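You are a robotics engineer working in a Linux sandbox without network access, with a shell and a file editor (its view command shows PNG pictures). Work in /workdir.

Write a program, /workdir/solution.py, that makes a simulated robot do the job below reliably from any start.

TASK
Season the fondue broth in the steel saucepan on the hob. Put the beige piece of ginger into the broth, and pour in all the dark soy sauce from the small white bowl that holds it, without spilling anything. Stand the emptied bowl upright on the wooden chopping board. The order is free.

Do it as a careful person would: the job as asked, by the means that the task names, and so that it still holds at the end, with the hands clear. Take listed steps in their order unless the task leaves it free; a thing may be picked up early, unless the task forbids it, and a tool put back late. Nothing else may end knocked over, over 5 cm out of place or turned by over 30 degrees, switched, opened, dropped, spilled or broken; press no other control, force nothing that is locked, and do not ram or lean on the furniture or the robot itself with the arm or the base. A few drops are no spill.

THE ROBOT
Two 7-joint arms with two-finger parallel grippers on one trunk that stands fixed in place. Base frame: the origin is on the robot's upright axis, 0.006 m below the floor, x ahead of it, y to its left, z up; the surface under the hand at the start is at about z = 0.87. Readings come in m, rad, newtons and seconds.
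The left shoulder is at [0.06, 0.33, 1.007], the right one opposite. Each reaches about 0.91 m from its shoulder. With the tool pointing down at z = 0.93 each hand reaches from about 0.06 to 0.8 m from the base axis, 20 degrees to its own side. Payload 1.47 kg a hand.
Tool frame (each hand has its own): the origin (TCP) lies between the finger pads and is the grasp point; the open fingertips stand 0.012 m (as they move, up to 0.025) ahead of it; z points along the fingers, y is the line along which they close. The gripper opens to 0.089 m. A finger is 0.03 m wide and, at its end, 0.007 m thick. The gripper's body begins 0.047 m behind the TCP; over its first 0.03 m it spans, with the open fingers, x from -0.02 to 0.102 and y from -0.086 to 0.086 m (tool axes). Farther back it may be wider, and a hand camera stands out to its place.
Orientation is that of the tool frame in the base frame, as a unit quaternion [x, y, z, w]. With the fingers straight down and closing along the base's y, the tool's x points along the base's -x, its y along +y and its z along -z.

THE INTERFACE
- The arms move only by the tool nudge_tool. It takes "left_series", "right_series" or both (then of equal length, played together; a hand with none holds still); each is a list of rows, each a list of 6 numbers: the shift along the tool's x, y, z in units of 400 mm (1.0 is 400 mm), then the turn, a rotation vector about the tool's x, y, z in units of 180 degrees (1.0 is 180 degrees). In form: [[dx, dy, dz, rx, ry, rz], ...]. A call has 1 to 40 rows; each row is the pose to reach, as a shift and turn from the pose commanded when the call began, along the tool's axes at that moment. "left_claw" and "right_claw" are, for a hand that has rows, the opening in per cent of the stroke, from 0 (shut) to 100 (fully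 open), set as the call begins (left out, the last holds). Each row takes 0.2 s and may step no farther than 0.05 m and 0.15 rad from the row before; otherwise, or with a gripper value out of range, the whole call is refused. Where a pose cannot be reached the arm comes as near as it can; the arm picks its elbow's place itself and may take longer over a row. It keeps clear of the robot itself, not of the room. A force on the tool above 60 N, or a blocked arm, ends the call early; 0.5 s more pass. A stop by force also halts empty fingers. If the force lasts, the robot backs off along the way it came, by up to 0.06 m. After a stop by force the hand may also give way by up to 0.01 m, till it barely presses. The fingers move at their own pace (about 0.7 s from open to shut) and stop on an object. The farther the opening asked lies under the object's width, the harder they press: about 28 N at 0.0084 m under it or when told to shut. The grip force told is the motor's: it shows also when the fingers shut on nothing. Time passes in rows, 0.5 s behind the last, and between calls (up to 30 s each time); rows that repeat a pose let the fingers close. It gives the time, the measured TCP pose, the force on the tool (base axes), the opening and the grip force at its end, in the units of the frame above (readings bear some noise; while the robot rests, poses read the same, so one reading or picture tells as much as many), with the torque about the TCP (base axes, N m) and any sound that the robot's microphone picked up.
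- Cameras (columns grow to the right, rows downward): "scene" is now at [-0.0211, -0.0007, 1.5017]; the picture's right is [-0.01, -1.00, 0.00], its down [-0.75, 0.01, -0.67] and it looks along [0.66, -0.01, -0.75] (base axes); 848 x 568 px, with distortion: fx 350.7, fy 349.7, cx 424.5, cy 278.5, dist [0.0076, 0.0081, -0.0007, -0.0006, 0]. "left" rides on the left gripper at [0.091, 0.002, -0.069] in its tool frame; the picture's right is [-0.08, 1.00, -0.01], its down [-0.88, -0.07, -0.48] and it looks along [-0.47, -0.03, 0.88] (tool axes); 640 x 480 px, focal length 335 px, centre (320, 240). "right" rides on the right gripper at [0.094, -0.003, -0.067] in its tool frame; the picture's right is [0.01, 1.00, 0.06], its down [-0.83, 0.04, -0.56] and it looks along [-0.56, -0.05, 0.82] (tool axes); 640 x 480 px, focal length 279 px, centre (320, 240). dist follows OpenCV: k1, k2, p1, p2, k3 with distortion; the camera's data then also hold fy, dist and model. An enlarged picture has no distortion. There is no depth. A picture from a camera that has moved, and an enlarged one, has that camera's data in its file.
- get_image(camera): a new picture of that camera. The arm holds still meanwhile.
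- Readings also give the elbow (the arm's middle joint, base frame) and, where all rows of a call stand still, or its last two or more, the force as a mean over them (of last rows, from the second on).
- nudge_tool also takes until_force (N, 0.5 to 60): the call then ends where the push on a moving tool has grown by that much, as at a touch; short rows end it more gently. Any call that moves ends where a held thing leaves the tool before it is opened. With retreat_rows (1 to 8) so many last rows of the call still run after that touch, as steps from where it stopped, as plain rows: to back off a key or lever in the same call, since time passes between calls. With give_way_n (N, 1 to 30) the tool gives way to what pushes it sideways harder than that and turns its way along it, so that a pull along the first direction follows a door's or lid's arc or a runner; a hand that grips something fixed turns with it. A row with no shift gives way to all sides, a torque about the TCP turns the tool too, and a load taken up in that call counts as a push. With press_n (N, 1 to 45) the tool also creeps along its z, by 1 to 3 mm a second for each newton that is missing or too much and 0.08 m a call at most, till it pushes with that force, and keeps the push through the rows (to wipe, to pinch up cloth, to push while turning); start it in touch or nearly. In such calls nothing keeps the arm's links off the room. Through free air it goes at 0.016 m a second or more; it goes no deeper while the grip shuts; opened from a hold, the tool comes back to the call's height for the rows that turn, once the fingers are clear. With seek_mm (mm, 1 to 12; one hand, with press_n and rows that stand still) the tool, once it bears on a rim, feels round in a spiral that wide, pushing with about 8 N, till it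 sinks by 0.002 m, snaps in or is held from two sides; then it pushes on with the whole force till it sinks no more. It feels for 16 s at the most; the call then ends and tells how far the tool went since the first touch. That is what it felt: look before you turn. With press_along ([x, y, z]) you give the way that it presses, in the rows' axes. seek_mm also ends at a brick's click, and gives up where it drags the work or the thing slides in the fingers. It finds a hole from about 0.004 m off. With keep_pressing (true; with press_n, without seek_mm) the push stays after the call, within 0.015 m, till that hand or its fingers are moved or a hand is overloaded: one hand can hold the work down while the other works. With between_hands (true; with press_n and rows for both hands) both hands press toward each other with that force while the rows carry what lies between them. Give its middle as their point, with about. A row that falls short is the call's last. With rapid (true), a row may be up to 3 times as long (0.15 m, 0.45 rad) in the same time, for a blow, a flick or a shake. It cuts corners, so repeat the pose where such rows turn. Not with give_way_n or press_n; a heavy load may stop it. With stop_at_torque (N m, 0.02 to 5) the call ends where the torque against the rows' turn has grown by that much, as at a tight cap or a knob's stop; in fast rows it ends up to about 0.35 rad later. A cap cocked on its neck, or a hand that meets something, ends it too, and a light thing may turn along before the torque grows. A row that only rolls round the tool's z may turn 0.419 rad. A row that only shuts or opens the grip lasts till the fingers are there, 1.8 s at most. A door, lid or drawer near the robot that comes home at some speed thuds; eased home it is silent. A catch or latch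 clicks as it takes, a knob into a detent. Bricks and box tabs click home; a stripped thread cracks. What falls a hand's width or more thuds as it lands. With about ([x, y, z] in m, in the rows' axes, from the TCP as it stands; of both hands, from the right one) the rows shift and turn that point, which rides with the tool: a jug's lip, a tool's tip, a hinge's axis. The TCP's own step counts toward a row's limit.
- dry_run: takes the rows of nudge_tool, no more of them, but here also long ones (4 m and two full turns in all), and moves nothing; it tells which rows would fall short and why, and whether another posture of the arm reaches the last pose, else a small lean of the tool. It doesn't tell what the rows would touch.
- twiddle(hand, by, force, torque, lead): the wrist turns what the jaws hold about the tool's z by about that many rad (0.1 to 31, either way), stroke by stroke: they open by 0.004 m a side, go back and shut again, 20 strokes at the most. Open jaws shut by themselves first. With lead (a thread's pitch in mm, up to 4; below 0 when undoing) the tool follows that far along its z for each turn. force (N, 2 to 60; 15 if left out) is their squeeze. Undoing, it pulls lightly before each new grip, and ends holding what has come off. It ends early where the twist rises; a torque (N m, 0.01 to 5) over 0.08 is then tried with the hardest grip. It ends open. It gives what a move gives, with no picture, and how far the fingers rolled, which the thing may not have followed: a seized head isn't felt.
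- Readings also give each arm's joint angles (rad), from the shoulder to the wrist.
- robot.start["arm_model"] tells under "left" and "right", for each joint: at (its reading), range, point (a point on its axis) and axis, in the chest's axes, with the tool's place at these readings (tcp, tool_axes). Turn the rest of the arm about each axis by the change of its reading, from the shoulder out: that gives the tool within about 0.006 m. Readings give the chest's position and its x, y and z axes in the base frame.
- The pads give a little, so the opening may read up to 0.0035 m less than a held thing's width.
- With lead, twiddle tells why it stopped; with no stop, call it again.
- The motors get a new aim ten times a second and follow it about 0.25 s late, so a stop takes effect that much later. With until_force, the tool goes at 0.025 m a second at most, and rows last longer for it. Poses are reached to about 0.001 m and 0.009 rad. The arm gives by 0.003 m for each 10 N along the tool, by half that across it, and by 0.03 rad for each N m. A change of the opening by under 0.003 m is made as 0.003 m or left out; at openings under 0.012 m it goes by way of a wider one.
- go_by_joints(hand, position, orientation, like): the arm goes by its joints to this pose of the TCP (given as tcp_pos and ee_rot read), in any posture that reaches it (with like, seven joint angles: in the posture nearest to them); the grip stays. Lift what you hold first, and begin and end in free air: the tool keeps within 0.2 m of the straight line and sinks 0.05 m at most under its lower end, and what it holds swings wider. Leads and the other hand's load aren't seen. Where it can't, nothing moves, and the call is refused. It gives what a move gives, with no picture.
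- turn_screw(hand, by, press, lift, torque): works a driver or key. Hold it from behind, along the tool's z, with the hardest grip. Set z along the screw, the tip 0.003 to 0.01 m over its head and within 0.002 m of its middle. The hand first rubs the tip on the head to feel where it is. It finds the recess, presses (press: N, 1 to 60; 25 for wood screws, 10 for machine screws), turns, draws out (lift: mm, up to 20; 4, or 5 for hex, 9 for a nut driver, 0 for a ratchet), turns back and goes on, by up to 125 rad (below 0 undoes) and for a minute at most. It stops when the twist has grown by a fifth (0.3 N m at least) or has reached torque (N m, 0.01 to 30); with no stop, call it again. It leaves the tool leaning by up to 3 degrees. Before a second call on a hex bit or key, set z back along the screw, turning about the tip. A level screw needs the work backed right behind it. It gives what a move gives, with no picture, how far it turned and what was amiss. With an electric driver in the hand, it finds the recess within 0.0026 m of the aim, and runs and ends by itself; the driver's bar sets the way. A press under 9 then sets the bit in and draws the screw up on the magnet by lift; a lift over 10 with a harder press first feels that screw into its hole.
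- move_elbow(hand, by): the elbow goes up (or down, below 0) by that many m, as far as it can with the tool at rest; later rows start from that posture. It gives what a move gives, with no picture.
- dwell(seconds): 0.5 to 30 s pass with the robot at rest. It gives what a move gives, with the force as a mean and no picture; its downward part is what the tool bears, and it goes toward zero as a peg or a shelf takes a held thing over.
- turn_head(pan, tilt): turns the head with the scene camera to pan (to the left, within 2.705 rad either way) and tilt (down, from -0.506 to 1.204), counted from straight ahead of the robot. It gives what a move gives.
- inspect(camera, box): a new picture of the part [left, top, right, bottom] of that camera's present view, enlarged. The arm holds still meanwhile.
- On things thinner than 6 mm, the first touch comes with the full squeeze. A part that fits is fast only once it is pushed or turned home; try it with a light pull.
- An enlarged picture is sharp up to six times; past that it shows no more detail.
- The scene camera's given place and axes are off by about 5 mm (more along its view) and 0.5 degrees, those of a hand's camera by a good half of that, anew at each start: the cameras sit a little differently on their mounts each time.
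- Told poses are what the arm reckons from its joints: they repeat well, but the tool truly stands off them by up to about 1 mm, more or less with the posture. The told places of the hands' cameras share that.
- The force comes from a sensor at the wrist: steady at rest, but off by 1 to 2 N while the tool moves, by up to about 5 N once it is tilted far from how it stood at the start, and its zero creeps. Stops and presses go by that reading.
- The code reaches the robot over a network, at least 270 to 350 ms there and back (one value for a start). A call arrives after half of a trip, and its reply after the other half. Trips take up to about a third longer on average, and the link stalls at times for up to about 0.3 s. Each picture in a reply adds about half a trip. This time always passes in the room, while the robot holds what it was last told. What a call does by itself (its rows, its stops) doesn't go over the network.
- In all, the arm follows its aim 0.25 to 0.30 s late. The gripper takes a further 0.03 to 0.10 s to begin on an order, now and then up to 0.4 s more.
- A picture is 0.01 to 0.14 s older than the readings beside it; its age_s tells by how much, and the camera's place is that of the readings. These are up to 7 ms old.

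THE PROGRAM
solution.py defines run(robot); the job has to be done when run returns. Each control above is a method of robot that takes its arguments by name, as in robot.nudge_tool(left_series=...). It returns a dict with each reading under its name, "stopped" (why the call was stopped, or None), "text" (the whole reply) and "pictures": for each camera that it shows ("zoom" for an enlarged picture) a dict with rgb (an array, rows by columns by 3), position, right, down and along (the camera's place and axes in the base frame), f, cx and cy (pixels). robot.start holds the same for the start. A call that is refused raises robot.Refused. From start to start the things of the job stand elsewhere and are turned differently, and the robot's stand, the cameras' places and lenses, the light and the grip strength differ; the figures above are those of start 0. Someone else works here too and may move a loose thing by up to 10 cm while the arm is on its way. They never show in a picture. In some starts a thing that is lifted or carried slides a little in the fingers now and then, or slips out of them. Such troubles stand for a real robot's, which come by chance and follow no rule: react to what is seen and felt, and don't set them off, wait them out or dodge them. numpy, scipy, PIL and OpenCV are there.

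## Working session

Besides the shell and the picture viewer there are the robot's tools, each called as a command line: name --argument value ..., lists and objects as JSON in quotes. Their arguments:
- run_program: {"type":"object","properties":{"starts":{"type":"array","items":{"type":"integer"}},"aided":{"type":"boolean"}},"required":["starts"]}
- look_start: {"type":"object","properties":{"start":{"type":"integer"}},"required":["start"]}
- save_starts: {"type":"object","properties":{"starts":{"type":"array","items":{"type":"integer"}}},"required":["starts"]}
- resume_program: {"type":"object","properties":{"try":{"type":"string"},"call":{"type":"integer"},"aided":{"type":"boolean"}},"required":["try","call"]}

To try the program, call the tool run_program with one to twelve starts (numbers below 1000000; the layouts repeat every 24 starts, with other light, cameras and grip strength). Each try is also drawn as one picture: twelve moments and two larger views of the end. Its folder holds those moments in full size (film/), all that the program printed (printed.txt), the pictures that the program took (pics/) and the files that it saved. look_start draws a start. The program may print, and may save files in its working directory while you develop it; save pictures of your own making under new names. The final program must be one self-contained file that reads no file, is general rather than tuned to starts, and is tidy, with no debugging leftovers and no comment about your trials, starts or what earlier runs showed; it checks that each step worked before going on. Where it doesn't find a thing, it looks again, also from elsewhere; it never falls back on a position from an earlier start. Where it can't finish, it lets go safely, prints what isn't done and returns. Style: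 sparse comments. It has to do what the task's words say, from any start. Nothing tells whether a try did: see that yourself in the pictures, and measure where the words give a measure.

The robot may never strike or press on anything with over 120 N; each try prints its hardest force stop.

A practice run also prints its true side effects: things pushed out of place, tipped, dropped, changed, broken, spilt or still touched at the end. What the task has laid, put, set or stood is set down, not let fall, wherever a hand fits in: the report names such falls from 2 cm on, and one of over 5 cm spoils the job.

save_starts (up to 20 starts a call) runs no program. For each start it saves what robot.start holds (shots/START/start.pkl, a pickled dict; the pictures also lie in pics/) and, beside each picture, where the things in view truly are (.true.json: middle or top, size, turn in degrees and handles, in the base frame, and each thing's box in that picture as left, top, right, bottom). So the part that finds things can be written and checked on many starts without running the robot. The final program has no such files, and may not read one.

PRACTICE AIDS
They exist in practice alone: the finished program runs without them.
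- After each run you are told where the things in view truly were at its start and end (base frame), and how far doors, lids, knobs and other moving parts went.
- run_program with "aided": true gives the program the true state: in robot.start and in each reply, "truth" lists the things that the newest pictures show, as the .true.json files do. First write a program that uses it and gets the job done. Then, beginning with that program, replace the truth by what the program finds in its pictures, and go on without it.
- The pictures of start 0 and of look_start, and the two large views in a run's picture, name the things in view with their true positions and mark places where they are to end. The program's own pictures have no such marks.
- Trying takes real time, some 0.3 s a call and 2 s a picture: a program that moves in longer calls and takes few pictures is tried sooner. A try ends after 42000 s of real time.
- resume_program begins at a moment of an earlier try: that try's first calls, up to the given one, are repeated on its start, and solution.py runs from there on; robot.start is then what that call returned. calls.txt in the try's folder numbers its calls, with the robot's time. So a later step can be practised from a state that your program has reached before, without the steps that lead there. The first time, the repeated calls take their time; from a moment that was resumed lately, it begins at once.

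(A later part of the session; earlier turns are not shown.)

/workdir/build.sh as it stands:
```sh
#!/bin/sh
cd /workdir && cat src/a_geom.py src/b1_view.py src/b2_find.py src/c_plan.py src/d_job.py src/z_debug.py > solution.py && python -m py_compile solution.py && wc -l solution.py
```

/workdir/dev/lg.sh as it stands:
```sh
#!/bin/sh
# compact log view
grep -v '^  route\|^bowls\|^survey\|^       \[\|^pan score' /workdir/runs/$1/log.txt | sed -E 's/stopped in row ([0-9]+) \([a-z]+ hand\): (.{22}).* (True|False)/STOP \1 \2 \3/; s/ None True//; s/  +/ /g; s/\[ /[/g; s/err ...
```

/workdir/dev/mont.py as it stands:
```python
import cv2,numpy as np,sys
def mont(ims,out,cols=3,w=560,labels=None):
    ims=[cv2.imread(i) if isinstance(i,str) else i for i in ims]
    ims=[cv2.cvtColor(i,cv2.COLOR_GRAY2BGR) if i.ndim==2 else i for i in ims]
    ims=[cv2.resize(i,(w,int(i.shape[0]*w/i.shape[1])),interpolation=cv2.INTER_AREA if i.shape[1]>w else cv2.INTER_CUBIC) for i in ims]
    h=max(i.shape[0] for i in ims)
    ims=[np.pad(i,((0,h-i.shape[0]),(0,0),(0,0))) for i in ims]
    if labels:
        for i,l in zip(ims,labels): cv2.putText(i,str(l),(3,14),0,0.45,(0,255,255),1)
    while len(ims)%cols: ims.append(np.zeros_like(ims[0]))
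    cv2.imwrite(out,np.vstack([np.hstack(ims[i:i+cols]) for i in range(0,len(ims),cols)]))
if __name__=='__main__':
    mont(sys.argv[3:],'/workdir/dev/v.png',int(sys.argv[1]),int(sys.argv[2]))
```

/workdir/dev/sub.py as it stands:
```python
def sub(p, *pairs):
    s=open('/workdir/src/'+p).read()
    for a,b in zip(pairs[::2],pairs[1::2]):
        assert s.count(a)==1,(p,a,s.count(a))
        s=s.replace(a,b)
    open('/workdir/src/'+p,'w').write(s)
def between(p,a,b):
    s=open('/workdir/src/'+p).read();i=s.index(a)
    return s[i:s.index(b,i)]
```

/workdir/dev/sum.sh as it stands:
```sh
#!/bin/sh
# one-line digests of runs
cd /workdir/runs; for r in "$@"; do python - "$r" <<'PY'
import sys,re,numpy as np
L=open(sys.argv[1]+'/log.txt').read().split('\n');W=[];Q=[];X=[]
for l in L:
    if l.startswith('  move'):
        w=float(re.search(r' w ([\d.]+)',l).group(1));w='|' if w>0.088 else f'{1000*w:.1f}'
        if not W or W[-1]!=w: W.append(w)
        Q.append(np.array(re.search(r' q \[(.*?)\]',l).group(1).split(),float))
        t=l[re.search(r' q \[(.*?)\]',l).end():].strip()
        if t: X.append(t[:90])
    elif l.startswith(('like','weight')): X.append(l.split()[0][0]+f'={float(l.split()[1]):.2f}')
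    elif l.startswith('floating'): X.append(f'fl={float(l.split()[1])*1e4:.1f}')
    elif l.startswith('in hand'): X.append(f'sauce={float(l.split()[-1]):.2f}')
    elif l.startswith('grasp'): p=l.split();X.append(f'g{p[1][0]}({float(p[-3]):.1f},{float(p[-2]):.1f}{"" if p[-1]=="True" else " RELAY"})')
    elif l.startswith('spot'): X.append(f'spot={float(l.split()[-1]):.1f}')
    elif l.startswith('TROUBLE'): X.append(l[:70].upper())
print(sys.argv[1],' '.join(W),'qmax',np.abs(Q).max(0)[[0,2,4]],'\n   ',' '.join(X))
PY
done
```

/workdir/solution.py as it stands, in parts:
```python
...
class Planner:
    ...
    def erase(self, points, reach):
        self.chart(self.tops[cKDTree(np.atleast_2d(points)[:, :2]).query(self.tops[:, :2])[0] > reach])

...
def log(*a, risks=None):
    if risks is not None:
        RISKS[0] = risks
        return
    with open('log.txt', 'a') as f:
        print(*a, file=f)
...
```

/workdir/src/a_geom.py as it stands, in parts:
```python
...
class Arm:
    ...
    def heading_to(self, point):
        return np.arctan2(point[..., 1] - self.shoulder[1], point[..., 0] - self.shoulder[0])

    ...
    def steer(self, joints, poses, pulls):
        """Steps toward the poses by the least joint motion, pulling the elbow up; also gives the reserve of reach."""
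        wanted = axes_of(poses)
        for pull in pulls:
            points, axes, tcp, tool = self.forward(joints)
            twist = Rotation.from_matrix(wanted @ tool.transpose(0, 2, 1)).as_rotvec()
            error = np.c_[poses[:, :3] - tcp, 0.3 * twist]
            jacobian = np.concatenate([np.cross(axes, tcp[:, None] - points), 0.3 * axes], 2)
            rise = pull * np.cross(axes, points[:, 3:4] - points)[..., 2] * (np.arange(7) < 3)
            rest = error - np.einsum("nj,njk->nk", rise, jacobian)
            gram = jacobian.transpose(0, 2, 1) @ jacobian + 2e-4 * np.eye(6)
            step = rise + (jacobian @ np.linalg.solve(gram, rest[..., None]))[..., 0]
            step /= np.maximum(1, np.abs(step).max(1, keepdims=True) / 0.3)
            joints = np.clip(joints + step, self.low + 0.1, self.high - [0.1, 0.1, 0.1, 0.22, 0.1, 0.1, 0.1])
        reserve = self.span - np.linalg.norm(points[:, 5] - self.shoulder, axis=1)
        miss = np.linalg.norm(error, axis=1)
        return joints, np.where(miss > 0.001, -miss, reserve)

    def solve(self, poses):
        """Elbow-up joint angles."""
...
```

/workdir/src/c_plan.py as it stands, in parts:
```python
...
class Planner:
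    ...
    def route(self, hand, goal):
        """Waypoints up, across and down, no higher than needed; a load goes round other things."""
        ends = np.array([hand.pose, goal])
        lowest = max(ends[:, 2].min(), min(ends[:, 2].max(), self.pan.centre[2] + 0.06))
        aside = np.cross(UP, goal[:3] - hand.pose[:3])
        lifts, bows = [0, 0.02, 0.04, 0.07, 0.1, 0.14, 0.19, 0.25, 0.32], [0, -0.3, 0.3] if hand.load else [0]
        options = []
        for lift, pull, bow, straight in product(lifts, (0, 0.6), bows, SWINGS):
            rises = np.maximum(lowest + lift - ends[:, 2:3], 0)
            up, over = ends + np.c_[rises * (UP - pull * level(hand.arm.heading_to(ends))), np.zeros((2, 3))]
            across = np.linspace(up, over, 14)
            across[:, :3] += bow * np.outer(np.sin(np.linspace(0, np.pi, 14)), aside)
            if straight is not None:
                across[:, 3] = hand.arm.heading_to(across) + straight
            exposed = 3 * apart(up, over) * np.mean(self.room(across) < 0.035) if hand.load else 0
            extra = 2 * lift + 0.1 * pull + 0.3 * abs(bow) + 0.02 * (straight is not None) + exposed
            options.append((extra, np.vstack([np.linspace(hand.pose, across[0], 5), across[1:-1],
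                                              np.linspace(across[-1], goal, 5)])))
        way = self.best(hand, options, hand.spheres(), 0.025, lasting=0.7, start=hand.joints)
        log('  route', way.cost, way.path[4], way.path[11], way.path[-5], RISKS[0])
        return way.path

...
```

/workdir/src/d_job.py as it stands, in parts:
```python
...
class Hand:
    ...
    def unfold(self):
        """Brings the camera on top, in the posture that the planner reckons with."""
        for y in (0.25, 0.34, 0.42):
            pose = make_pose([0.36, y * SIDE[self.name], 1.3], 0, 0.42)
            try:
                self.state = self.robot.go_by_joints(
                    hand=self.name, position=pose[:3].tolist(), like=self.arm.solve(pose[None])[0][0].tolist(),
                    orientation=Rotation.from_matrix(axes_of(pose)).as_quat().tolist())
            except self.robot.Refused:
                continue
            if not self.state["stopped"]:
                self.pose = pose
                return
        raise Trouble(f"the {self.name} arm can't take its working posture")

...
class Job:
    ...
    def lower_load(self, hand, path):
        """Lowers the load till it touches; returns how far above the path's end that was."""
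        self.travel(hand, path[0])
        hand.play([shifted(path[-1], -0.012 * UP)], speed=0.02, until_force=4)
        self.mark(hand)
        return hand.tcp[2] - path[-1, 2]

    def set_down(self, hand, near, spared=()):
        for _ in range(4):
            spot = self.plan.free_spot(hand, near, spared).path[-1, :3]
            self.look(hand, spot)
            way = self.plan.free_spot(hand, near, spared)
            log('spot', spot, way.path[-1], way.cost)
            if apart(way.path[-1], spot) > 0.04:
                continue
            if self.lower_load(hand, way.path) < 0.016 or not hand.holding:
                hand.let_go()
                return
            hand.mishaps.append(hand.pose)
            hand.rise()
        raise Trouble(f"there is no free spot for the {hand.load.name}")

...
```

```bash
cd /workdir && python - <<'EOF'
import sys;sys.path.insert(0,'dev')
from sub import *
sub('a_geom.py',"miss > 0.001","miss > 0.004")
sub('c_plan.py',"for lift, pull, bow, straight in product(lifts, (0, 0.6), bows, SWINGS):","for lift, pull, bow, turn in product(lifts, (0, 0.6), bows, (None, 0, -0.4, 0.4)):",
"""            if straight is not None:
                across[:, 3] = hand.arm.heading_to(across) + straight""","""            if turn is not None:
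                across[:, 3] = hand.arm.heading_to(across) + turn""",
"0.02 * (straight is not None)","0.03 * (turn is not None)")
sub('d_job.py',"self.arm.solve(pose[None])[0][0].tolist()","self.arm.solve(pose[None])[0].tolist()")
EOF
./build.sh
```

```text
1229 solution.py
```

run_program --starts '[73,78,80,83,84,87,88,89,90,93]'

```text
start 73: the program ran to its end; ended at 235 s after 99 calls; force stops 0; side effects: none; picture: runs/012_start73/film.png
truly, at the start (base frame, m): ginger piece middle [0.687, -0.127, 0.871], turned -78.0 degrees; saucepan middle [0.61, 0.162, 0.894], turned 154.0 degrees; small sauce bowl middle [0.769, -0.041, 0.877], turned 74.0 degrees; chopping board top [0.714, -0.209, 0.86], turned -78.0 degrees; four zone key middle [0.339, 0.12, 0.844], slid to -0.0 (shut 0.0, open 0.001); three zone key middle [0.337, 0.164, 0.844], slid to -0.0 (shut 0.0, open 0.001); two zone key middle [0.335, 0.208, 0.844], slid to -0.0 (shut 0.0, open 0.001); one zone key middle [0.333, 0.251, 0.844], slid to -0.0 (shut 0.0, open 0.001); plus key middle [0.33, 0.318, 0.844], slid to -0.0 (shut 0.0, open 0.001); minus key middle [0.328, 0.362, 0.844], slid to -0.0 (shut 0.0, open 0.001)
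truly, at the end (base frame, m): ginger piece middle [0.692, 0.126, 0.899], turned 15.0 degrees; saucepan middle [0.61, 0.162, 0.894], turned 154.0 degrees; small sauce bowl middle [0.754, -0.057, 0.877], turned 65.0 degrees; chopping board top [0.714, -0.209, 0.86], turned -78.0 degrees; power key middle [0.326, 0.405, 0.844], slid to -0.0 (shut 0.0, open 0.001); minus key middle [0.328, 0.362, 0.844], slid to -0.0 (shut 0.0, open 0.001); plus key middle [0.33, 0.318, 0.844], slid to -0.0 (shut 0.0, open 0.001)
truly, parts that move: four zone key slides from 0 (shut) to 1 (open) mm: -0 at the start, -0 to -0 on the way, -0 at the end; three zone key slides from 0 (shut) to 1 (open) mm: -0 at the start, -0 to -0 on the way, -0 at the end; two zone key slides from 0 (shut) to 1 (open) mm: -0 at the start, -0 to -0 on the way, -0 at the end; one zone key slides from 0 (shut) to 1 (open) mm: -0 at the start, -0 to -0 on the way, -0 at the end; plus key slides from 0 (shut) to 1 (open) mm: -0 at the start, -0 to -0 on the way, -0 at the end; minus key slides from 0 (shut) to 1 (open) mm: -0 at the start, -0 to -0 on the way, -0 at the end; power key slides from 0 (shut) to 1 (open) mm: -0 at the start, -0 to -0 on the way, -0 at the end; spring onion leaf turns from -70 (shut) to 70 (open) degrees: 0 at the start, 0 to 0 on the way, 0 at the end
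Done: pour in the soy sauce
Done: stand the bowl on the board
Done: put the ginger into the broth

start 78: the program ran to its end; ended at 250 s after 100 calls; force stops 0; side effects: none; picture: runs/012_start78/film.png
truly, at the start (base frame, m): ginger piece middle [0.596, -0.191, 0.867], turned 74.0 degrees; saucepan middle [0.602, 0.35, 0.89], turned 97.0 degrees; small sauce bowl middle [0.747, 0.025, 0.874], turned -94.0 degrees; chopping board top [0.686, -0.131, 0.857], turned -78.0 degrees; lid middle [0.426, 0.352, 0.929], turned -14.0 degrees; tea towel middle [0.396, -0.15, 0.839], its own corners [[0.303, -0.303, 0.837], [0.308, -0.302, 0.839], [0.306, -0.296, 0.84], [0.306, -0.292, 0.842]], 26% lying open; curry jar middle [0.426, 0.352, 0.888], turned -14.0 degrees; three zone key middle [0.312, 0.222, 0.841], slid to -0.0 (shut 0.0, open 0.001); four zone key middle [0.315, 0.18, 0.841], slid to -0.0 (shut 0.0, open 0.001); spring onion middle [0.563, -0.086, 0.865], turned -78.0 degrees; two zone key middle [0.308, 0.263, 0.841], slid to -0.0 (shut 0.0, open 0.001); one zone key middle [0.304, 0.305, 0.841], slid to -0.0 (shut 0.0, open 0.001); spring onion middle [0.603, -0.096, 0.865], turned -78.0 degrees; plus key middle [0.298, 0.369, 0.841], slid to -0.0 (shut 0.0, open 0.001)
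truly, at the end (base frame, m): ginger piece middle [0.619, 0.268, 0.896], turned 30.0 degrees; saucepan middle [0.602, 0.35, 0.89], turned 97.0 degrees; small sauce bowl middle [0.727, 0.0, 0.874], turned -97.0 degrees; chopping board top [0.686, -0.131, 0.857], turned -78.0 degrees; lid middle [0.426, 0.352, 0.929], turned -14.0 degrees; curry jar middle [0.426, 0.352, 0.888], turned -14.0 degrees; minus key middle [0.295, 0.411, 0.841], slid to -0.0 (shut 0.0, open 0.001); power key middle [0.291, 0.452, 0.841], slid to -0.0 (shut 0.0, open 0.001); plus key middle [0.298, 0.369, 0.841], slid to -0.0 (shut 0.0, open 0.001)
truly, parts that move: three zone key slides from 0 (shut) to 1 (open) mm: -0 at the start, -0 to -0 on the way, -0 at the end; four zone key slides from 0 (shut) to 1 (open) mm: -0 at the start, -0 to -0 on the way, -0 at the end; two zone key slides from 0 (shut) to 1 (open) mm: -0 at the start, -0 to -0 on the way, -0 at the end; one zone key slides from 0 (shut) to 1 (open) mm: -0 at the start, -0 to -0 on the way, -0 at the end; plus key slides from 0 (shut) to 1 (open) mm: -0 at the start, -0 to -0 on the way, -0 at the end; minus key slides from 0 (shut) to 1 (open) mm: -0 at the start, -0 to -0 on the way, -0 at the end; power key slides from 0 (shut) to 1 (open) mm: -0 at the start, -0 to -0 on the way, -0 at the end; spring onion leaf turns from -70 (shut) to 70 (open) degrees: 0 at the start, 0 to 0 on the way, -0 at the end
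Done: pour in the soy sauce
Done: stand the bowl on the board
Done: put the ginger into the broth

start 80: the program ran to its end; ended at 242 s after 99 calls; force stops 0; side effects: none; picture: runs/012_start80/film.png
truly, at the start (base frame, m): ginger piece middle [0.653, -0.199, 0.877], turned -93.0 degrees; saucepan middle [0.521, 0.105, 0.9], turned 164.0 degrees; small sauce bowl middle [0.759, -0.145, 0.883], turned 35.0 degrees; chopping board top [0.656, -0.285, 0.866], turned -93.0 degrees; three zone key middle [0.315, 0.088, 0.85], slid to -0.0 (shut 0.0, open 0.001); four zone key middle [0.316, 0.048, 0.85], slid to -0.0 (shut 0.0, open 0.001); two zone key middle [0.315, 0.129, 0.85], slid to -0.0 (shut 0.0, open 0.001); one zone key middle [0.315, 0.169, 0.85], slid to -0.0 (shut 0.0, open 0.001); plus key middle [0.315, 0.231, 0.85], slid to -0.0 (shut 0.0, open 0.001); minus key middle [0.315, 0.271, 0.85], slid to -0.0 (shut 0.0, open 0.001); tea towel middle [0.358, -0.298, 0.848], its own corners [[0.251, -0.444, 0.846], [0.256, -0.443, 0.848], [0.255, -0.437, 0.849], [0.255, -0.432, 0.851]], 26% lying open; lid middle [0.661, 0.28, 0.938], turned 179.0 degrees; power key middle [0.315, 0.312, 0.85], slid to -0.0 (shut 0.0, open 0.001)
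truly, at the end (base frame, m): ginger piece middle [0.615, 0.08, 0.906], turned -157.0 degrees; saucepan middle [0.521, 0.105, 0.9], turned 164.0 degrees; small sauce bowl middle [0.735, -0.153, 0.883], turned 35.0 degrees; chopping board top [0.656, -0.285, 0.866], turned -93.0 degrees; power key middle [0.315, 0.312, 0.85], slid to -0.0 (shut 0.0, open 0.001); ladle middle [0.433, 0.505, 0.884], turned 2.0 degrees; tea towel middle [0.358, -0.298, 0.848], its own corners [[0.251, -0.444, 0.846], [0.256, -0.443, 0.848], [0.255, -0.437, 0.849], [0.255, -0.432, 0.851]], 26% lying open
truly, parts that move: three zone key slides from 0 (shut) to 1 (open) mm: -0 at the start, -0 to -0 on the way, -0 at the end; four zone key slides from 0 (shut) to 1 (open) mm: -0 at the start, -0 to -0 on the way, -0 at the end; two zone key slides from 0 (shut) to 1 (open) mm: -0 at the start, -0 to -0 on the way, -0 at the end; one zone key slides from 0 (shut) to 1 (open) mm: -0 at the start, -0 to -0 on the way, -0 at the end; plus key slides from 0 (shut) to 1 (open) mm: -0 at the start, -0 to -0 on the way, -0 at the end; minus key slides from 0 (shut) to 1 (open) mm: -0 at the start, -0 to -0 on the way, -0 at the end; power key slides from 0 (shut) to 1 (open) mm: -0 at the start, -0 to -0 on the way, -0 at the end; spring onion leaf turns from -70 (shut) to 70 (open) degrees: 0 at the start, 0 to 0 on the way, 0 at the end
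Done: pour in the soy sauce
Done: stand the bowl on the board
Done: put the ginger into the broth

start 83: the program ran to its end; ended at 273 s after 114 calls; force stops 0; side effects: none; picture: runs/012_start83/film.png
truly, at the start (base frame, m): ginger piece middle [0.557, -0.342, 0.889], turned -134.0 degrees; saucepan middle [0.562, 0.202, 0.912], turned 112.0 degrees; small sauce bowl middle [0.729, -0.098, 0.895], turned 106.0 degrees; chopping board top [0.642, -0.241, 0.878], turned -93.0 degrees; tea towel middle [0.339, -0.238, 0.859], its own corners [[0.23, -0.386, 0.857], [0.234, -0.386, 0.859], [0.233, -0.379, 0.86], [0.233, -0.374, 0.862]], 26% lying open; four zone key middle [0.296, 0.114, 0.861], slid to -0.0 (shut 0.0, open 0.001); three zone key middle [0.296, 0.156, 0.861], slid to -0.0 (shut 0.0, open 0.001); two zone key middle [0.296, 0.197, 0.861], slid to -0.0 (shut 0.0, open 0.001)
truly, at the end (base frame, m): ginger piece middle [0.6, 0.124, 0.918], turned -169.0 degrees; saucepan middle [0.562, 0.202, 0.912], turned 112.0 degrees; small sauce bowl middle [0.721, -0.11, 0.895], turned 105.0 degrees; chopping board top [0.642, -0.241, 0.878], turned -93.0 degrees; power key middle [0.297, 0.385, 0.861], slid to -0.0 (shut 0.0, open 0.001); minus key middle [0.297, 0.344, 0.861], slid to -0.0 (shut 0.0, open 0.001); plus key middle [0.297, 0.302, 0.861], slid to -0.0 (shut 0.0, open 0.001)
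truly, parts that move: four zone key slides from 0 (shut) to 1 (open) mm: -0 at the start, -0 to -0 on the way, -0 at the end; three zone key slides from 0 (shut) to 1 (open) mm: -0 at the start, -0 to -0 on the way, -0 at the end; two zone key slides from 0 (shut) to 1 (open) mm: -0 at the start, -0 to -0 on the way, -0 at the end; one zone key slides from 0 (shut) to 1 (open) mm: -0 at the start, -0 to -0 on the way, -0 at the end; plus key slides from 0 (shut) to 1 (open) mm: -0 at the start, -0 to -0 on the way, -0 at the end; power key slides from 0 (shut) to 1 (open) mm: -0 at the start, -0 to -0 on the way, -0 at the end; minus key slides from 0 (shut) to 1 (open) mm: -0 at the start, -0 to -0 on the way, -0 at the end; spring onion leaf turns from -70 (shut) to 70 (open) degrees: 0 at the start, 0 to 0 on the way, 0 at the end
A step failed: the bowl slipped out
Done: pour in the soy sauce
Done: stand the bowl on the board
Done: put the ginger into the broth

start 84: the program ran to its end; ended at 238 s after 99 calls; force stops 0; side effects: none; picture: runs/012_start84/film.png
truly, at the start (base frame, m): ginger piece middle [0.614, -0.194, 0.893], turned -77.0 degrees; saucepan middle [0.633, 0.161, 0.915], turned 97.0 degrees; small sauce bowl middle [0.684, -0.11, 0.898], turned 76.0 degrees; chopping board top [0.642, -0.278, 0.881], turned -77.0 degrees; four zone key middle [0.298, 0.079, 0.864], slid to -0.0 (shut 0.0, open 0.001); three zone key middle [0.299, 0.121, 0.864], slid to -0.0 (shut 0.0, open 0.001); two zone key middle [0.3, 0.162, 0.864], slid to -0.0 (shut 0.0, open 0.001); one zone key middle [0.3, 0.204, 0.864], slid to -0.0 (shut 0.0, open 0.001); plus key middle [0.301, 0.268, 0.864], slid to -0.0 (shut 0.0, open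 0.001); teaspoon middle [0.555, -0.132, 0.888], turned 3.0 degrees; minus key middle [0.302, 0.31, 0.864], slid to -0.0 (shut 0.0, open 0.001)
truly, at the end (base frame, m): ginger piece middle [0.651, 0.074, 0.921], turned 26.0 degrees; saucepan middle [0.633, 0.161, 0.915], turned 97.0 degrees; small sauce bowl middle [0.683, -0.127, 0.898], turned 75.0 degrees; chopping board top [0.642, -0.278, 0.881], turned -77.0 degrees; power key middle [0.303, 0.351, 0.864], slid to -0.0 (shut 0.0, open 0.001); minus key middle [0.302, 0.31, 0.864], slid to -0.0 (shut 0.0, open 0.001); ladle middle [0.428, 0.549, 0.903], turned 1.0 degrees; tea towel middle [0.336, -0.278, 0.862], its own corners [[0.223, -0.427, 0.86], [0.227, -0.426, 0.862], [0.227, -0.419, 0.863], [0.227, -0.415, 0.865]], 26% lying open; plus key middle [0.301, 0.268, 0.864], slid to -0.0 (shut 0.0, open 0.001)
truly, parts that move: four zone key slides from 0 (shut) to 1 (open) mm: -0 at the start, -0 to -0 on the way, -0 at the end; three zone key slides from 0 (shut) to 1 (open) mm: -0 at the start, -0 to -0 on the way, -0 at the end; two zone key slides from 0 (shut) to 1 (open) mm: -0 at the start, -0 to -0 on the way, -0 at the end; one zone key slides from 0 (shut) to 1 (open) mm: -0 at the start, -0 to -0 on the way, -0 at the end; plus key slides from 0 (shut) to 1 (open) mm: -0 at the start, -0 to -0 on the way, -0 at the end; minus key slides from 0 (shut) to 1 (open) mm: -0 at the start, -0 to -0 on the way, -0 at the end; power key slides from 0 (shut) to 1 (open) mm: -0 at the start, -0 to -0 on the way, -0 at the end; spring onion leaf turns from -70 (shut) to 70 (open) degrees: 0 at the start, 0 to 0 on the way, 0 at the end
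Done: pour in the soy sauce
Done: stand the bowl on the board
Done: put the ginger into the broth

start 87: the program ran to its end; ended at 245 s after 100 calls; force stops 0; side effects: none; picture: runs/012_start87/film.png
truly, at the start (base frame, m): ginger piece middle [0.64, -0.156, 0.89], turned -90.0 degrees; saucepan middle [0.54, 0.176, 0.914], turned 167.0 degrees; small sauce bowl middle [0.74, -0.1, 0.897], turned -8.0 degrees; chopping board top [0.65, -0.245, 0.879], turned -90.0 degrees; four zone key middle [0.3, 0.105, 0.863], slid to -0.0 (shut 0.0, open 0.001); three zone key middle [0.3, 0.148, 0.863], slid to -0.0 (shut 0.0, open 0.001); two zone key middle [0.301, 0.191, 0.863], slid to -0.0 (shut 0.0, open 0.001); one zone key middle [0.301, 0.234, 0.863], slid to -0.0 (shut 0.0, open 0.001); plus key middle [0.302, 0.3, 0.863], slid to -0.0 (shut 0.0, open 0.001)
truly, at the end (base frame, m): ginger piece middle [0.645, 0.159, 0.92], turned -131.0 degrees; saucepan middle [0.54, 0.176, 0.914], turned 167.0 degrees; small sauce bowl middle [0.733, -0.102, 0.897], turned -7.0 degrees; chopping board top [0.65, -0.245, 0.879], turned -90.0 degrees; power key middle [0.303, 0.386, 0.863], slid to -0.0 (shut 0.0, open 0.001); minus key middle [0.302, 0.343, 0.863], slid to -0.0 (shut 0.0, open 0.001); plus key middle [0.302, 0.3, 0.863], slid to -0.0 (shut 0.0, open 0.001)
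truly, parts that move: four zone key slides from 0 (shut) to 1 (open) mm: -0 at the start, -0 to -0 on the way, -0 at the end; three zone key slides from 0 (shut) to 1 (open) mm: -0 at the start, -0 to -0 on the way, -0 at the end; two zone key slides from 0 (shut) to 1 (open) mm: -0 at the start, -0 to -0 on the way, -0 at the end; one zone key slides from 0 (shut) to 1 (open) mm: -0 at the start, -0 to -0 on the way, -0 at the end; plus key slides from 0 (shut) to 1 (open) mm: -0 at the start, -0 to -0 on the way, -0 at the end; power key slides from 0 (shut) to 1 (open) mm: -0 at the start, -0 to -0 on the way, -0 at the end; minus key slides from 0 (shut) to 1 (open) mm: -0 at the start, -0 to -0 on the way, -0 at the end; spring onion leaf turns from -70 (shut) to 70 (open) degrees: 0 at the start, 0 to 0 on the way, 0 at the end
Done: pour in the soy sauce
Done: stand the bowl on the board
Done: put the ginger into the broth

start 88: the program ran to its end; ended at 244 s after 99 calls; force stops 0; side effects: none; picture: runs/012_start88/film.png
truly, at the start (base frame, m): ginger piece middle [0.645, -0.17, 0.855], turned -95.0 degrees; saucepan middle [0.592, 0.205, 0.878], turned 115.0 degrees; small sauce bowl middle [0.737, -0.104, 0.861], turned -119.0 degrees; chopping board top [0.646, -0.256, 0.844], turned -95.0 degrees; four zone key middle [0.309, 0.109, 0.829], slid to -0.0 (shut 0.0, open 0.001); three zone key middle [0.312, 0.151, 0.829], slid to -0.0 (shut 0.0, open 0.001); two zone key middle [0.314, 0.193, 0.829], slid to -0.0 (shut 0.0, open 0.001)
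truly, at the end (base frame, m): ginger piece middle [0.637, 0.128, 0.884], turned -155.0 degrees; saucepan middle [0.592, 0.205, 0.878], turned 115.0 degrees; small sauce bowl middle [0.735, -0.124, 0.861], turned -120.0 degrees; chopping board top [0.646, -0.256, 0.844], turned -95.0 degrees
truly, parts that move: four zone key slides from 0 (shut) to 1 (open) mm: -0 at the start, -0 to -0 on the way, -0 at the end; three zone key slides from 0 (shut) to 1 (open) mm: -0 at the start, -0 to -0 on the way, -0 at the end; two zone key slides from 0 (shut) to 1 (open) mm: -0 at the start, -0 to -0 on the way, -0 at the end; stock box lid turns from 0 (shut) to 150 (open) degrees: -0 at the start, -0 to -0 on the way, -0 at the end; spring onion leaf turns from -70 (shut) to 70 (open) degrees: 0 at the start, 0 to 0 on the way, 0 at the end; spring onion leaf turns from -70 (shut) to 70 (open) degrees: 0 at the start, 0 to 0 on the way, 0 at the end; spring onion leaf turns from -70 (shut) to 70 (open) degrees: 0 at the start, 0 to 0 on the way, 0 at the end; spring onion leaf turns from -70 (shut) to 70 (open) degrees: 0 at the start, 0 to 0 on the way, 0 at the end
Done: pour in the soy sauce
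Done: stand the bowl on the board
Done: put the ginger into the broth

start 89: the program ran to its end; ended at 245 s after 100 calls; force stops 0; side effects: none; picture: runs/012_start89/film.png
truly, at the start (base frame, m): ginger piece middle [0.665, 0.094, 0.887], turned 87.0 degrees; saucepan middle [0.76, -0.217, 0.91], turned -9.0 degrees; small sauce bowl middle [0.552, 0.02, 0.893], turned 141.0 degrees; chopping board top [0.66, 0.183, 0.876], turned 87.0 degrees; stock box lid middle [0.512, -0.142, 0.869], turned to -0.0 degrees (shut 0.0, open 150.0); stock cube box middle [0.512, -0.141, 0.862], turned 43.0 degrees
truly, at the end (base frame, m): ginger piece middle [0.672, -0.199, 0.917], turned 122.0 degrees; saucepan middle [0.76, -0.217, 0.91], turned -9.0 degrees; small sauce bowl middle [0.578, 0.032, 0.893], turned 137.0 degrees; chopping board top [0.66, 0.183, 0.876], turned 87.0 degrees
truly, parts that move: stock box lid turns from 0 (shut) to 150 (open) degrees: -0 at the start, -0 to -0 on the way, -0 at the end; spring onion leaf turns from -70 (shut) to 70 (open) degrees: -0 at the start, -0 to -0 on the way, -0 at the end; spring onion leaf turns from -70 (shut) to 70 (open) degrees: -0 at the start, -0 to -0 on the way, -0 at the end; spring onion leaf turns from -70 (shut) to 70 (open) degrees: -0 at the start, -0 to -0 on the way, -0 at the end; spring onion leaf turns from -70 (shut) to 70 (open) degrees: -0 at the start, -0 to -0 on the way, -0 at the end; spring onion leaf turns from -70 (shut) to 70 (open) degrees: -0 at the start, -0 to -0 on the way, -0 at the end; spring onion leaf turns from -70 (shut) to 70 (open) degrees: 0 at the start, 0 to 0 on the way, 0 at the end; three zone key slides from 0 (shut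) to 1 (open) mm: -0 at the start, -0 to -0 on the way, -0 at the end
Done: pour in the soy sauce
Done: stand the bowl on the board
Done: put the ginger into the broth

start 90: the program ran to its end; ended at 240 s after 100 calls; force stops 0; side effects: none; picture: runs/012_start90/film.png
truly, at the start (base frame, m): ginger piece middle [0.682, -0.13, 0.889], turned -84.0 degrees; saucepan middle [0.621, 0.191, 0.912], turned 97.0 degrees; small sauce bowl middle [0.753, -0.102, 0.895], turned -84.0 degrees; chopping board top [0.701, -0.217, 0.878], turned -84.0 degrees; four zone key middle [0.317, 0.101, 0.861], slid to -0.0 (shut 0.0, open 0.001); three zone key middle [0.315, 0.143, 0.861], slid to -0.0 (shut 0.0, open 0.001); two zone key middle [0.312, 0.184, 0.861], slid to -0.0 (shut 0.0, open 0.001); one zone key middle [0.31, 0.226, 0.861], slid to -0.0 (shut 0.0, open 0.001); tea towel middle [0.382, -0.252, 0.859], its own corners [[0.28, -0.409, 0.857], [0.285, -0.408, 0.859], [0.283, -0.401, 0.86], [0.283, -0.396, 0.863]], 26% lying open; plus key middle [0.306, 0.289, 0.861], slid to -0.0 (shut 0.0, open 0.001); minus key middle [0.304, 0.331, 0.861], slid to -0.0 (shut 0.0, open 0.001); spring onion middle [0.576, -0.157, 0.886], turned -84.0 degrees; lid middle [0.431, 0.444, 0.952], turned -113.0 degrees; power key middle [0.301, 0.372, 0.861], slid to -0.0 (shut 0.0, open 0.001); spring onion middle [0.617, -0.172, 0.886], turned -84.0 degrees; curry jar middle [0.431, 0.444, 0.909], turned -113.0 degrees
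truly, at the end (base frame, m): ginger piece middle [0.635, 0.105, 0.918], turned 5.0 degrees; saucepan middle [0.621, 0.191, 0.912], turned 97.0 degrees; small sauce bowl middle [0.76, -0.07, 0.895], turned -76.0 degrees; chopping board top [0.701, -0.217, 0.878], turned -84.0 degrees; lid middle [0.431, 0.444, 0.952], turned -113.0 degrees; curry jar middle [0.431, 0.444, 0.909], turned -113.0 degrees; power key middle [0.301, 0.372, 0.861], slid to -0.0 (shut 0.0, open 0.001); minus key middle [0.304, 0.331, 0.861], slid to -0.0 (shut 0.0, open 0.001); plus key middle [0.306, 0.289, 0.861], slid to -0.0 (shut 0.0, open 0.001)
truly, parts that move: four zone key slides from 0 (shut) to 1 (open) mm: -0 at the start, -0 to -0 on the way, -0 at the end; three zone key slides from 0 (shut) to 1 (open) mm: -0 at the start, -0 to -0 on the way, -0 at the end; two zone key slides from 0 (shut) to 1 (open) mm: -0 at the start, -0 to -0 on the way, -0 at the end; one zone key slides from 0 (shut) to 1 (open) mm: -0 at the start, -0 to -0 on the way, -0 at the end; plus key slides from 0 (shut) to 1 (open) mm: -0 at the start, -0 to -0 on the way, -0 at the end; minus key slides from 0 (shut) to 1 (open) mm: -0 at the start, -0 to -0 on the way, -0 at the end; power key slides from 0 (shut) to 1 (open) mm: -0 at the start, -0 to -0 on the way, -0 at the end; spring onion leaf turns from -70 (shut) to 70 (open) degrees: 0 at the start, 0 to 0 on the way, -0 at the end
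Done: pour in the soy sauce
Done: stand the bowl on the board
Done: put the ginger into the broth

start 93: the program ran to its end; ended at 243 s after 100 calls; force stops 0; side effects: none; picture: runs/012_start93/film.png
truly, at the start (base frame, m): ginger piece middle [0.637, -0.188, 0.858], turned -93.0 degrees; saucepan middle [0.608, 0.147, 0.881], turned 81.0 degrees; small sauce bowl middle [0.744, -0.122, 0.865], turned -58.0 degrees; chopping board top [0.641, -0.274, 0.848], turned -93.0 degrees; tea towel middle [0.357, -0.289, 0.83], its own corners [[0.253, -0.433, 0.828], [0.257, -0.433, 0.83], [0.256, -0.426, 0.831], [0.256, -0.422, 0.833]], 26% lying open; spring onion middle [0.533, -0.199, 0.855], turned -93.0 degrees; spring onion middle [0.57, -0.219, 0.855], turned -93.0 degrees; four zone key middle [0.313, 0.053, 0.832], slid to -0.0 (shut 0.0, open 0.001); three zone key middle [0.312, 0.093, 0.832], slid to -0.0 (shut 0.0, open 0.001); two zone key middle [0.312, 0.133, 0.832], slid to -0.0 (shut 0.0, open 0.001)
truly, at the end (base frame, m): ginger piece middle [0.597, 0.061, 0.887], turned -160.0 degrees; saucepan middle [0.608, 0.147, 0.881], turned 81.0 degrees; small sauce bowl middle [0.722, -0.143, 0.865], turned -62.0 degrees; chopping board top [0.641, -0.274, 0.848], turned -93.0 degrees
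truly, parts that move: four zone key slides from 0 (shut) to 1 (open) mm: -0 at the start, -0 to -0 on the way, -0 at the end; three zone key slides from 0 (shut) to 1 (open) mm: -0 at the start, -0 to -0 on the way, -0 at the end; two zone key slides from 0 (shut) to 1 (open) mm: -0 at the start, -0 to -0 on the way, -0 at the end; spring onion leaf turns from -70 (shut) to 70 (open) degrees: -0 at the start, -0 to -0 on the way, -0 at the end; spring onion leaf turns from -70 (shut) to 70 (open) degrees: -0 at the start, -0 to -0 on the way, -0 at the end; spring onion leaf turns from -70 (shut) to 70 (open) degrees: 0 at the start, 0 to 0 on the way, 0 at the end; spring onion leaf turns from -70 (shut) to 70 (open) degrees: 0 at the start, 0 to 0 on the way, 0 at the end; spring onion leaf turns from -70 (shut) to 70 (open) degrees: -0 at the start, -0 to -0 on the way, 0 at the end
Done: pour in the soy sauce
Done: stand the bowl on the board
Done: put the ginger into the broth
```

```bash
cd /workdir; dev/sum.sh $(cd runs; ls -d 012*); dev/lg.sh 012_start83 | grep -B4 -A1 "held thing" | cut -c1-170; cat > dev/ends.py <<'EOF'
from mont import mont
import sys,glob,re,json,cv2,numpy as np
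ims=[];L=[]
for d in sys.argv[1:]:
    d='/workdir/runs/'+d
    calls=[l.split()[-1] for l in open(d+'/calls.txt')];fs=[f for f in sorted(glob.glob(d+'/pics/*.png')) if '/000_' not in f]
    if 'dwell' not in calls: continue
    k=calls[:len(calls)-calls[::-1].index('dwell')].count('get_image')
    for i in (k,min(k+4,len(fs)-1),-1):
        ims.append(cv2.imread(fs[i])[40:,100:540]);L.append(d.split('_')[-1]+' '+fs[i].split('/')[-1][:3])
mont(ims,'/workdir/dev/v.png',6,250,L)
EOF
cd dev; python ends.py $(cd ../runs; ls -d 012*)
```

```text
012_start73 | 65.3 | 58.1 30.4 44.9 | qmax [1.  0.6 0.8] 
    gr(0.1,0.5) gr(0.0,0.5) w=1.10 sauce=0.00 spot=0.4 gr(0.1,0.1) gr(0.1,0.1) l=0.72 w=-0.30 fl=8.1
012_start78 | 64.5 | 56.1 32.8 48.1 | qmax [0.9 0.3 0.5] 
    gl(0.0,0.2) gl(0.0,0.2) w=0.90 sauce=0.00 spot=0.1 gr(-0.0,0.1) gr(0.1,0.1) l=0.86 w=0.30 fl=8.4
012_start80 | 64.8 | 58.4 31.2 46.1 | qmax [1.1 0.7 0.7] 
    gr(0.0,0.3) gr(0.0,0.3) w=0.90 sauce=0.00 spot=0.5 gr(0.0,0.0) gr(0.1,0.0) l=0.87 w=0.60 fl=7.8
012_start83 | 66.1 56.6 | 65.4 65.0 64.2 | 60.8 33.1 32.7 47.5 | qmax [0.8 0.4 0.4] 
    gl(0.0,0.3) gl(0.0,0.2) TROUBLE THE BOWL SLIPPED OUT gl(0.0,0.2) gl(0.0,0.2) w=0.70 sauce=0.00 spot=0.2 gr(0.0,0.0) gr(0.0,0.0) l=0.89 w=0.40 fl=9.1
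012_start84 | 66.9 66.5 66.1 65.7 | 57.8 31.2 45.6 | qmax [0.9 0.3 0.5] 
    gr(0.0,0.4) gr(0.0,0.3) w=0.80 sauce=0.00 spot=0.4 gr(0.0,0.0) gr(0.1,0.0) l=0.64 w=0.60 fl=8.5
012_start87 | 65.9 65.5 | 56.7 29.6 29.2 44.1 | qmax [0.9 0.3 0.3] 
    gl(0.0,0.2) gl(0.0,0.2) w=1.20 sauce=0.00 spot=0.4 gr(0.1,0.0) gr(0.1,0.0) l=0.86 w=0.50 fl=6.9
012_start88 | 64.3 | 58.9 31.7 46.4 | qmax [0.5 0.8 0.5] 
    gr(0.0,0.3) gr(0.0,0.3) w=1.10 sauce=0.00 spot=0.6 gr(0.1,0.0) gr(0.1,0.0) l=0.89 w=0.50 fl=8.3
012_start89 | 66.4 66.1 65.5 | 58.9 32.4 47.2 | qmax [0.9 0.8 0.4] 
    gr(0.0,0.3) gr(0.0,0.3) w=1.30 sauce=0.00 spot=0.4 gl(0.0,0.1) gl(0.0,0.1) l=0.92 w=0.40 fl=10.2
012_start90 | 67.2 65.6 65.2 | 58.8 32.8 31.6 46.4 | qmax [0.6 0.3 0.5] 
    gl(0.1,0.3) gl(0.1,0.3) w=0.80 sauce=0.00 spot=0.4 gr(0.1,0.0) gr(0.1,0.0) l=0.75 w=0.60 fl=8.2
012_start93 | 63.7 63.3 62.8 | 57.5 31.5 32.0 31.5 46.0 | qmax [0.9 0.5 0.3] 
    gl(0.1,0.3) gr(0.0,0.3) w=1.00 sauce=0.00 spot=0.5 gr(0.1,0.0) gr(0.1,0.0) l=0.88 w=0.30 fl=8.6
check bowl [0.001 0. -0.001] 0.8745229244232178
 L [0.732 -0.095 0.91 -0.301 0.8 0. ] 14 e[-0.1 0.016 0.605] w 0.0889 [-0.1, -0.1, 0.1] 105.2 q [0.7 0.8 -0.2 1.4 -0.4 0.2 0.7] 
check bowl [0.002 -0. -0.001] 0.7960079274279006
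 L [0.732 -0.095 0.91 -0.301 0.8 0. ] 4 e[-0.0 -0.184 1.005] w 0.0661 [-0.1, -0.1, 2.5] 107.7 q [0.7 0.8 -0.2 1.4 -0.4 0.2 0.7] 
 L [0.732 -0.095 0.97 -0.301 0.8 0. ] 9 e[0.1 0.216 -1.995] w 0.0566 [0.0, -0.2, 0.3] STOP 9 the held thing left th True 110.1 q [0.7 0.7 -0.2 1.3 -0.3 0.3 0.6] 
TROUBLE the bowl slipped out
```

View /workdir/dev/v.png

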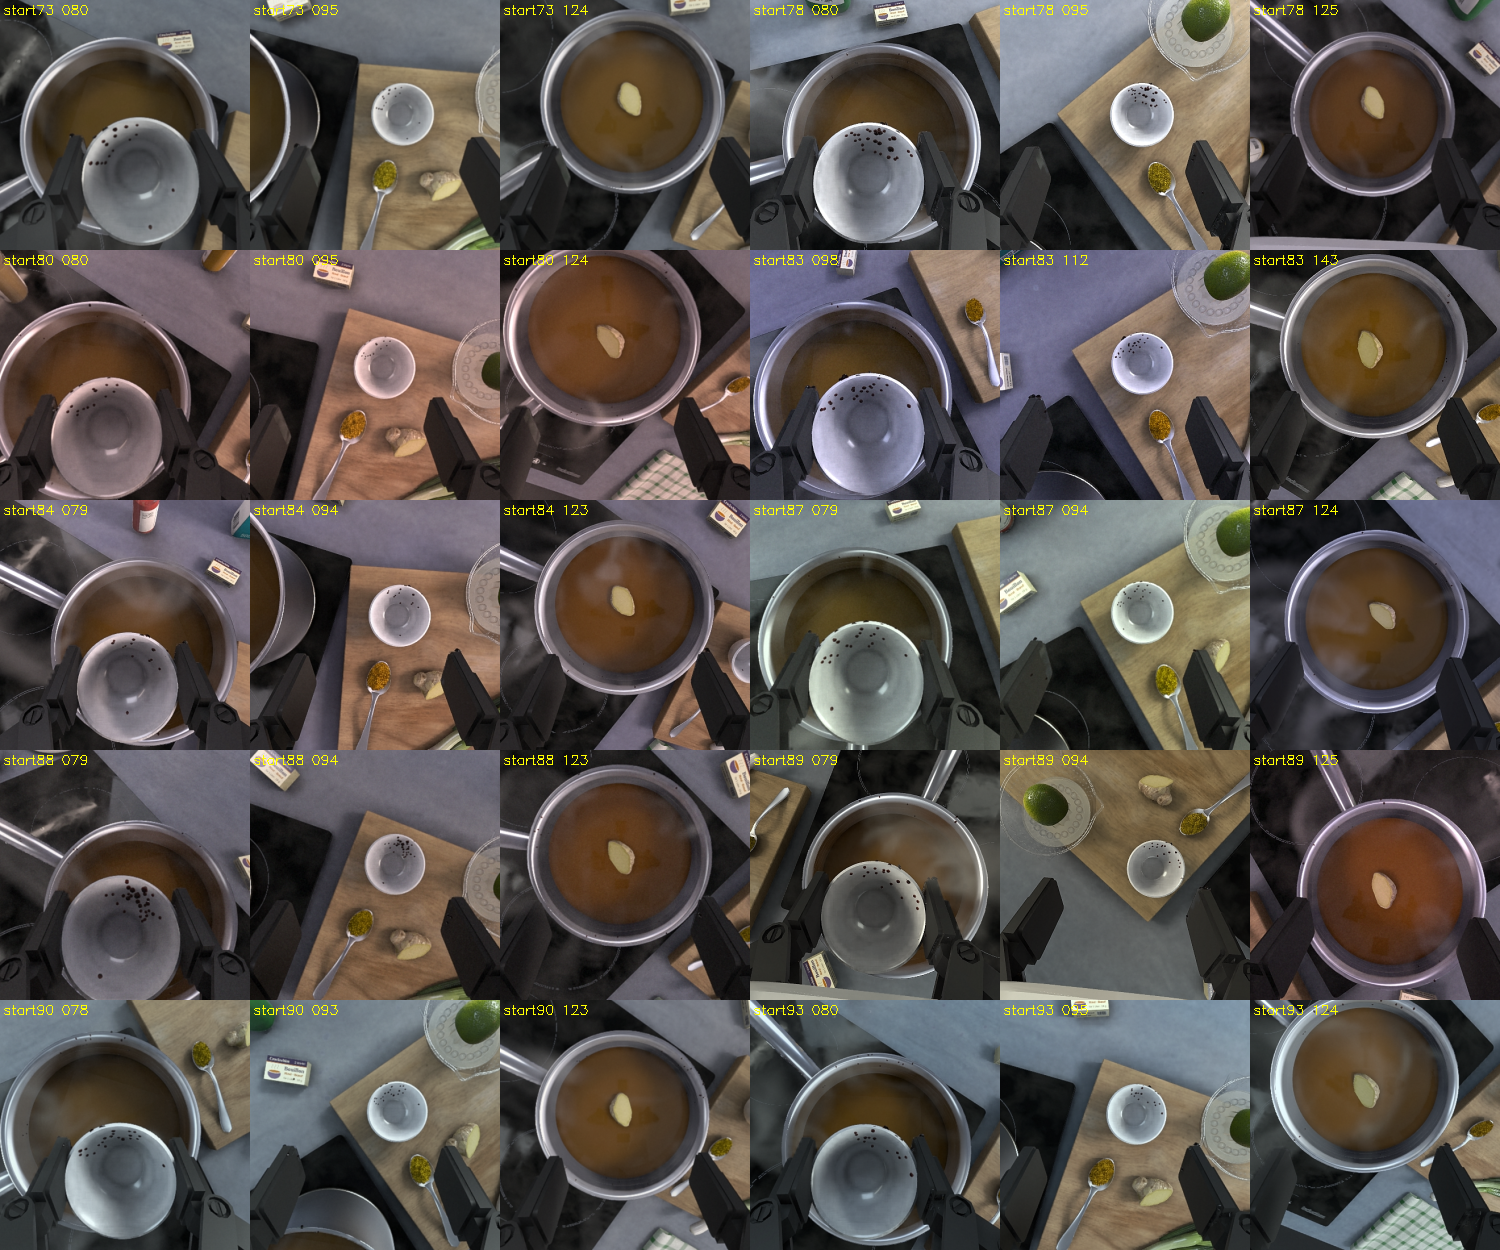

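```bash
cd /workdir && cp solution.py old/v012.py && python - <<'EOF'
import sys;sys.path.insert(0,'dev')
from sub import *
if 'if self.lower_load(hand, way.path) < 0.016' in open('src/d_job.py').read():
    sub('d_job.py',"if self.lower_load(hand, way.path) < 0.016","if -0.01 < self.lower_load(hand, way.path) < 0.016")
EOF
./build.sh; cat > dev/force.py <<'EOF'

ONCE = set()
def first(tag):
    if tag in ONCE: return False
    ONCE.add(tag); log('TROUBLE forced', tag); return True
_best_grasp = best_grasp
RELAYED = set()
class Forced(Job):
    def survey(self):
        super().survey()
        if first('survey'):
            self.plan.pan.centre = self.plan.pan.centre + [-0.06, 0.07, 0]
            self.leads['bowl'][0].centre = self.leads['bowl'][0].centre + [0.08, 0.05, 0]
            self.leads['ginger'][0].centre = self.leads['ginger'][0].centre + [-0.06, -0.07, 0]
    def see_bowl(self, hand, place):
        bowl = super().see_bowl(hand, place)
        if first('bowl'):
            self.plan.erase(bowl.centre, 0.05)
            bowl.centre = bowl.centre + [-0.02, 0.03, 0]
        return bowl
    def look(self, hand, place):
        self.relief = super().look(hand, place)
        return self.relief
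    def confirm(self, name, place, found):
        thing = super().confirm(name, place, found)
        if name == 'ginger' and first('ginger'):
            thing.centre = thing.centre + [0.01, 0.03, 0]
            self.relief.xy = self.relief.xy + [0.01, 0.03]
        return thing
    def pick_up(self, grasp, load, squeeze):
        super().pick_up(grasp, load, squeeze)
        if first('relay ' + load.name):
            grasp.direct = False
def run(robot):
    Forced(robot).run()
EOF
cat dev/force.py >> solution.py
```

```text
1229 solution.py
```

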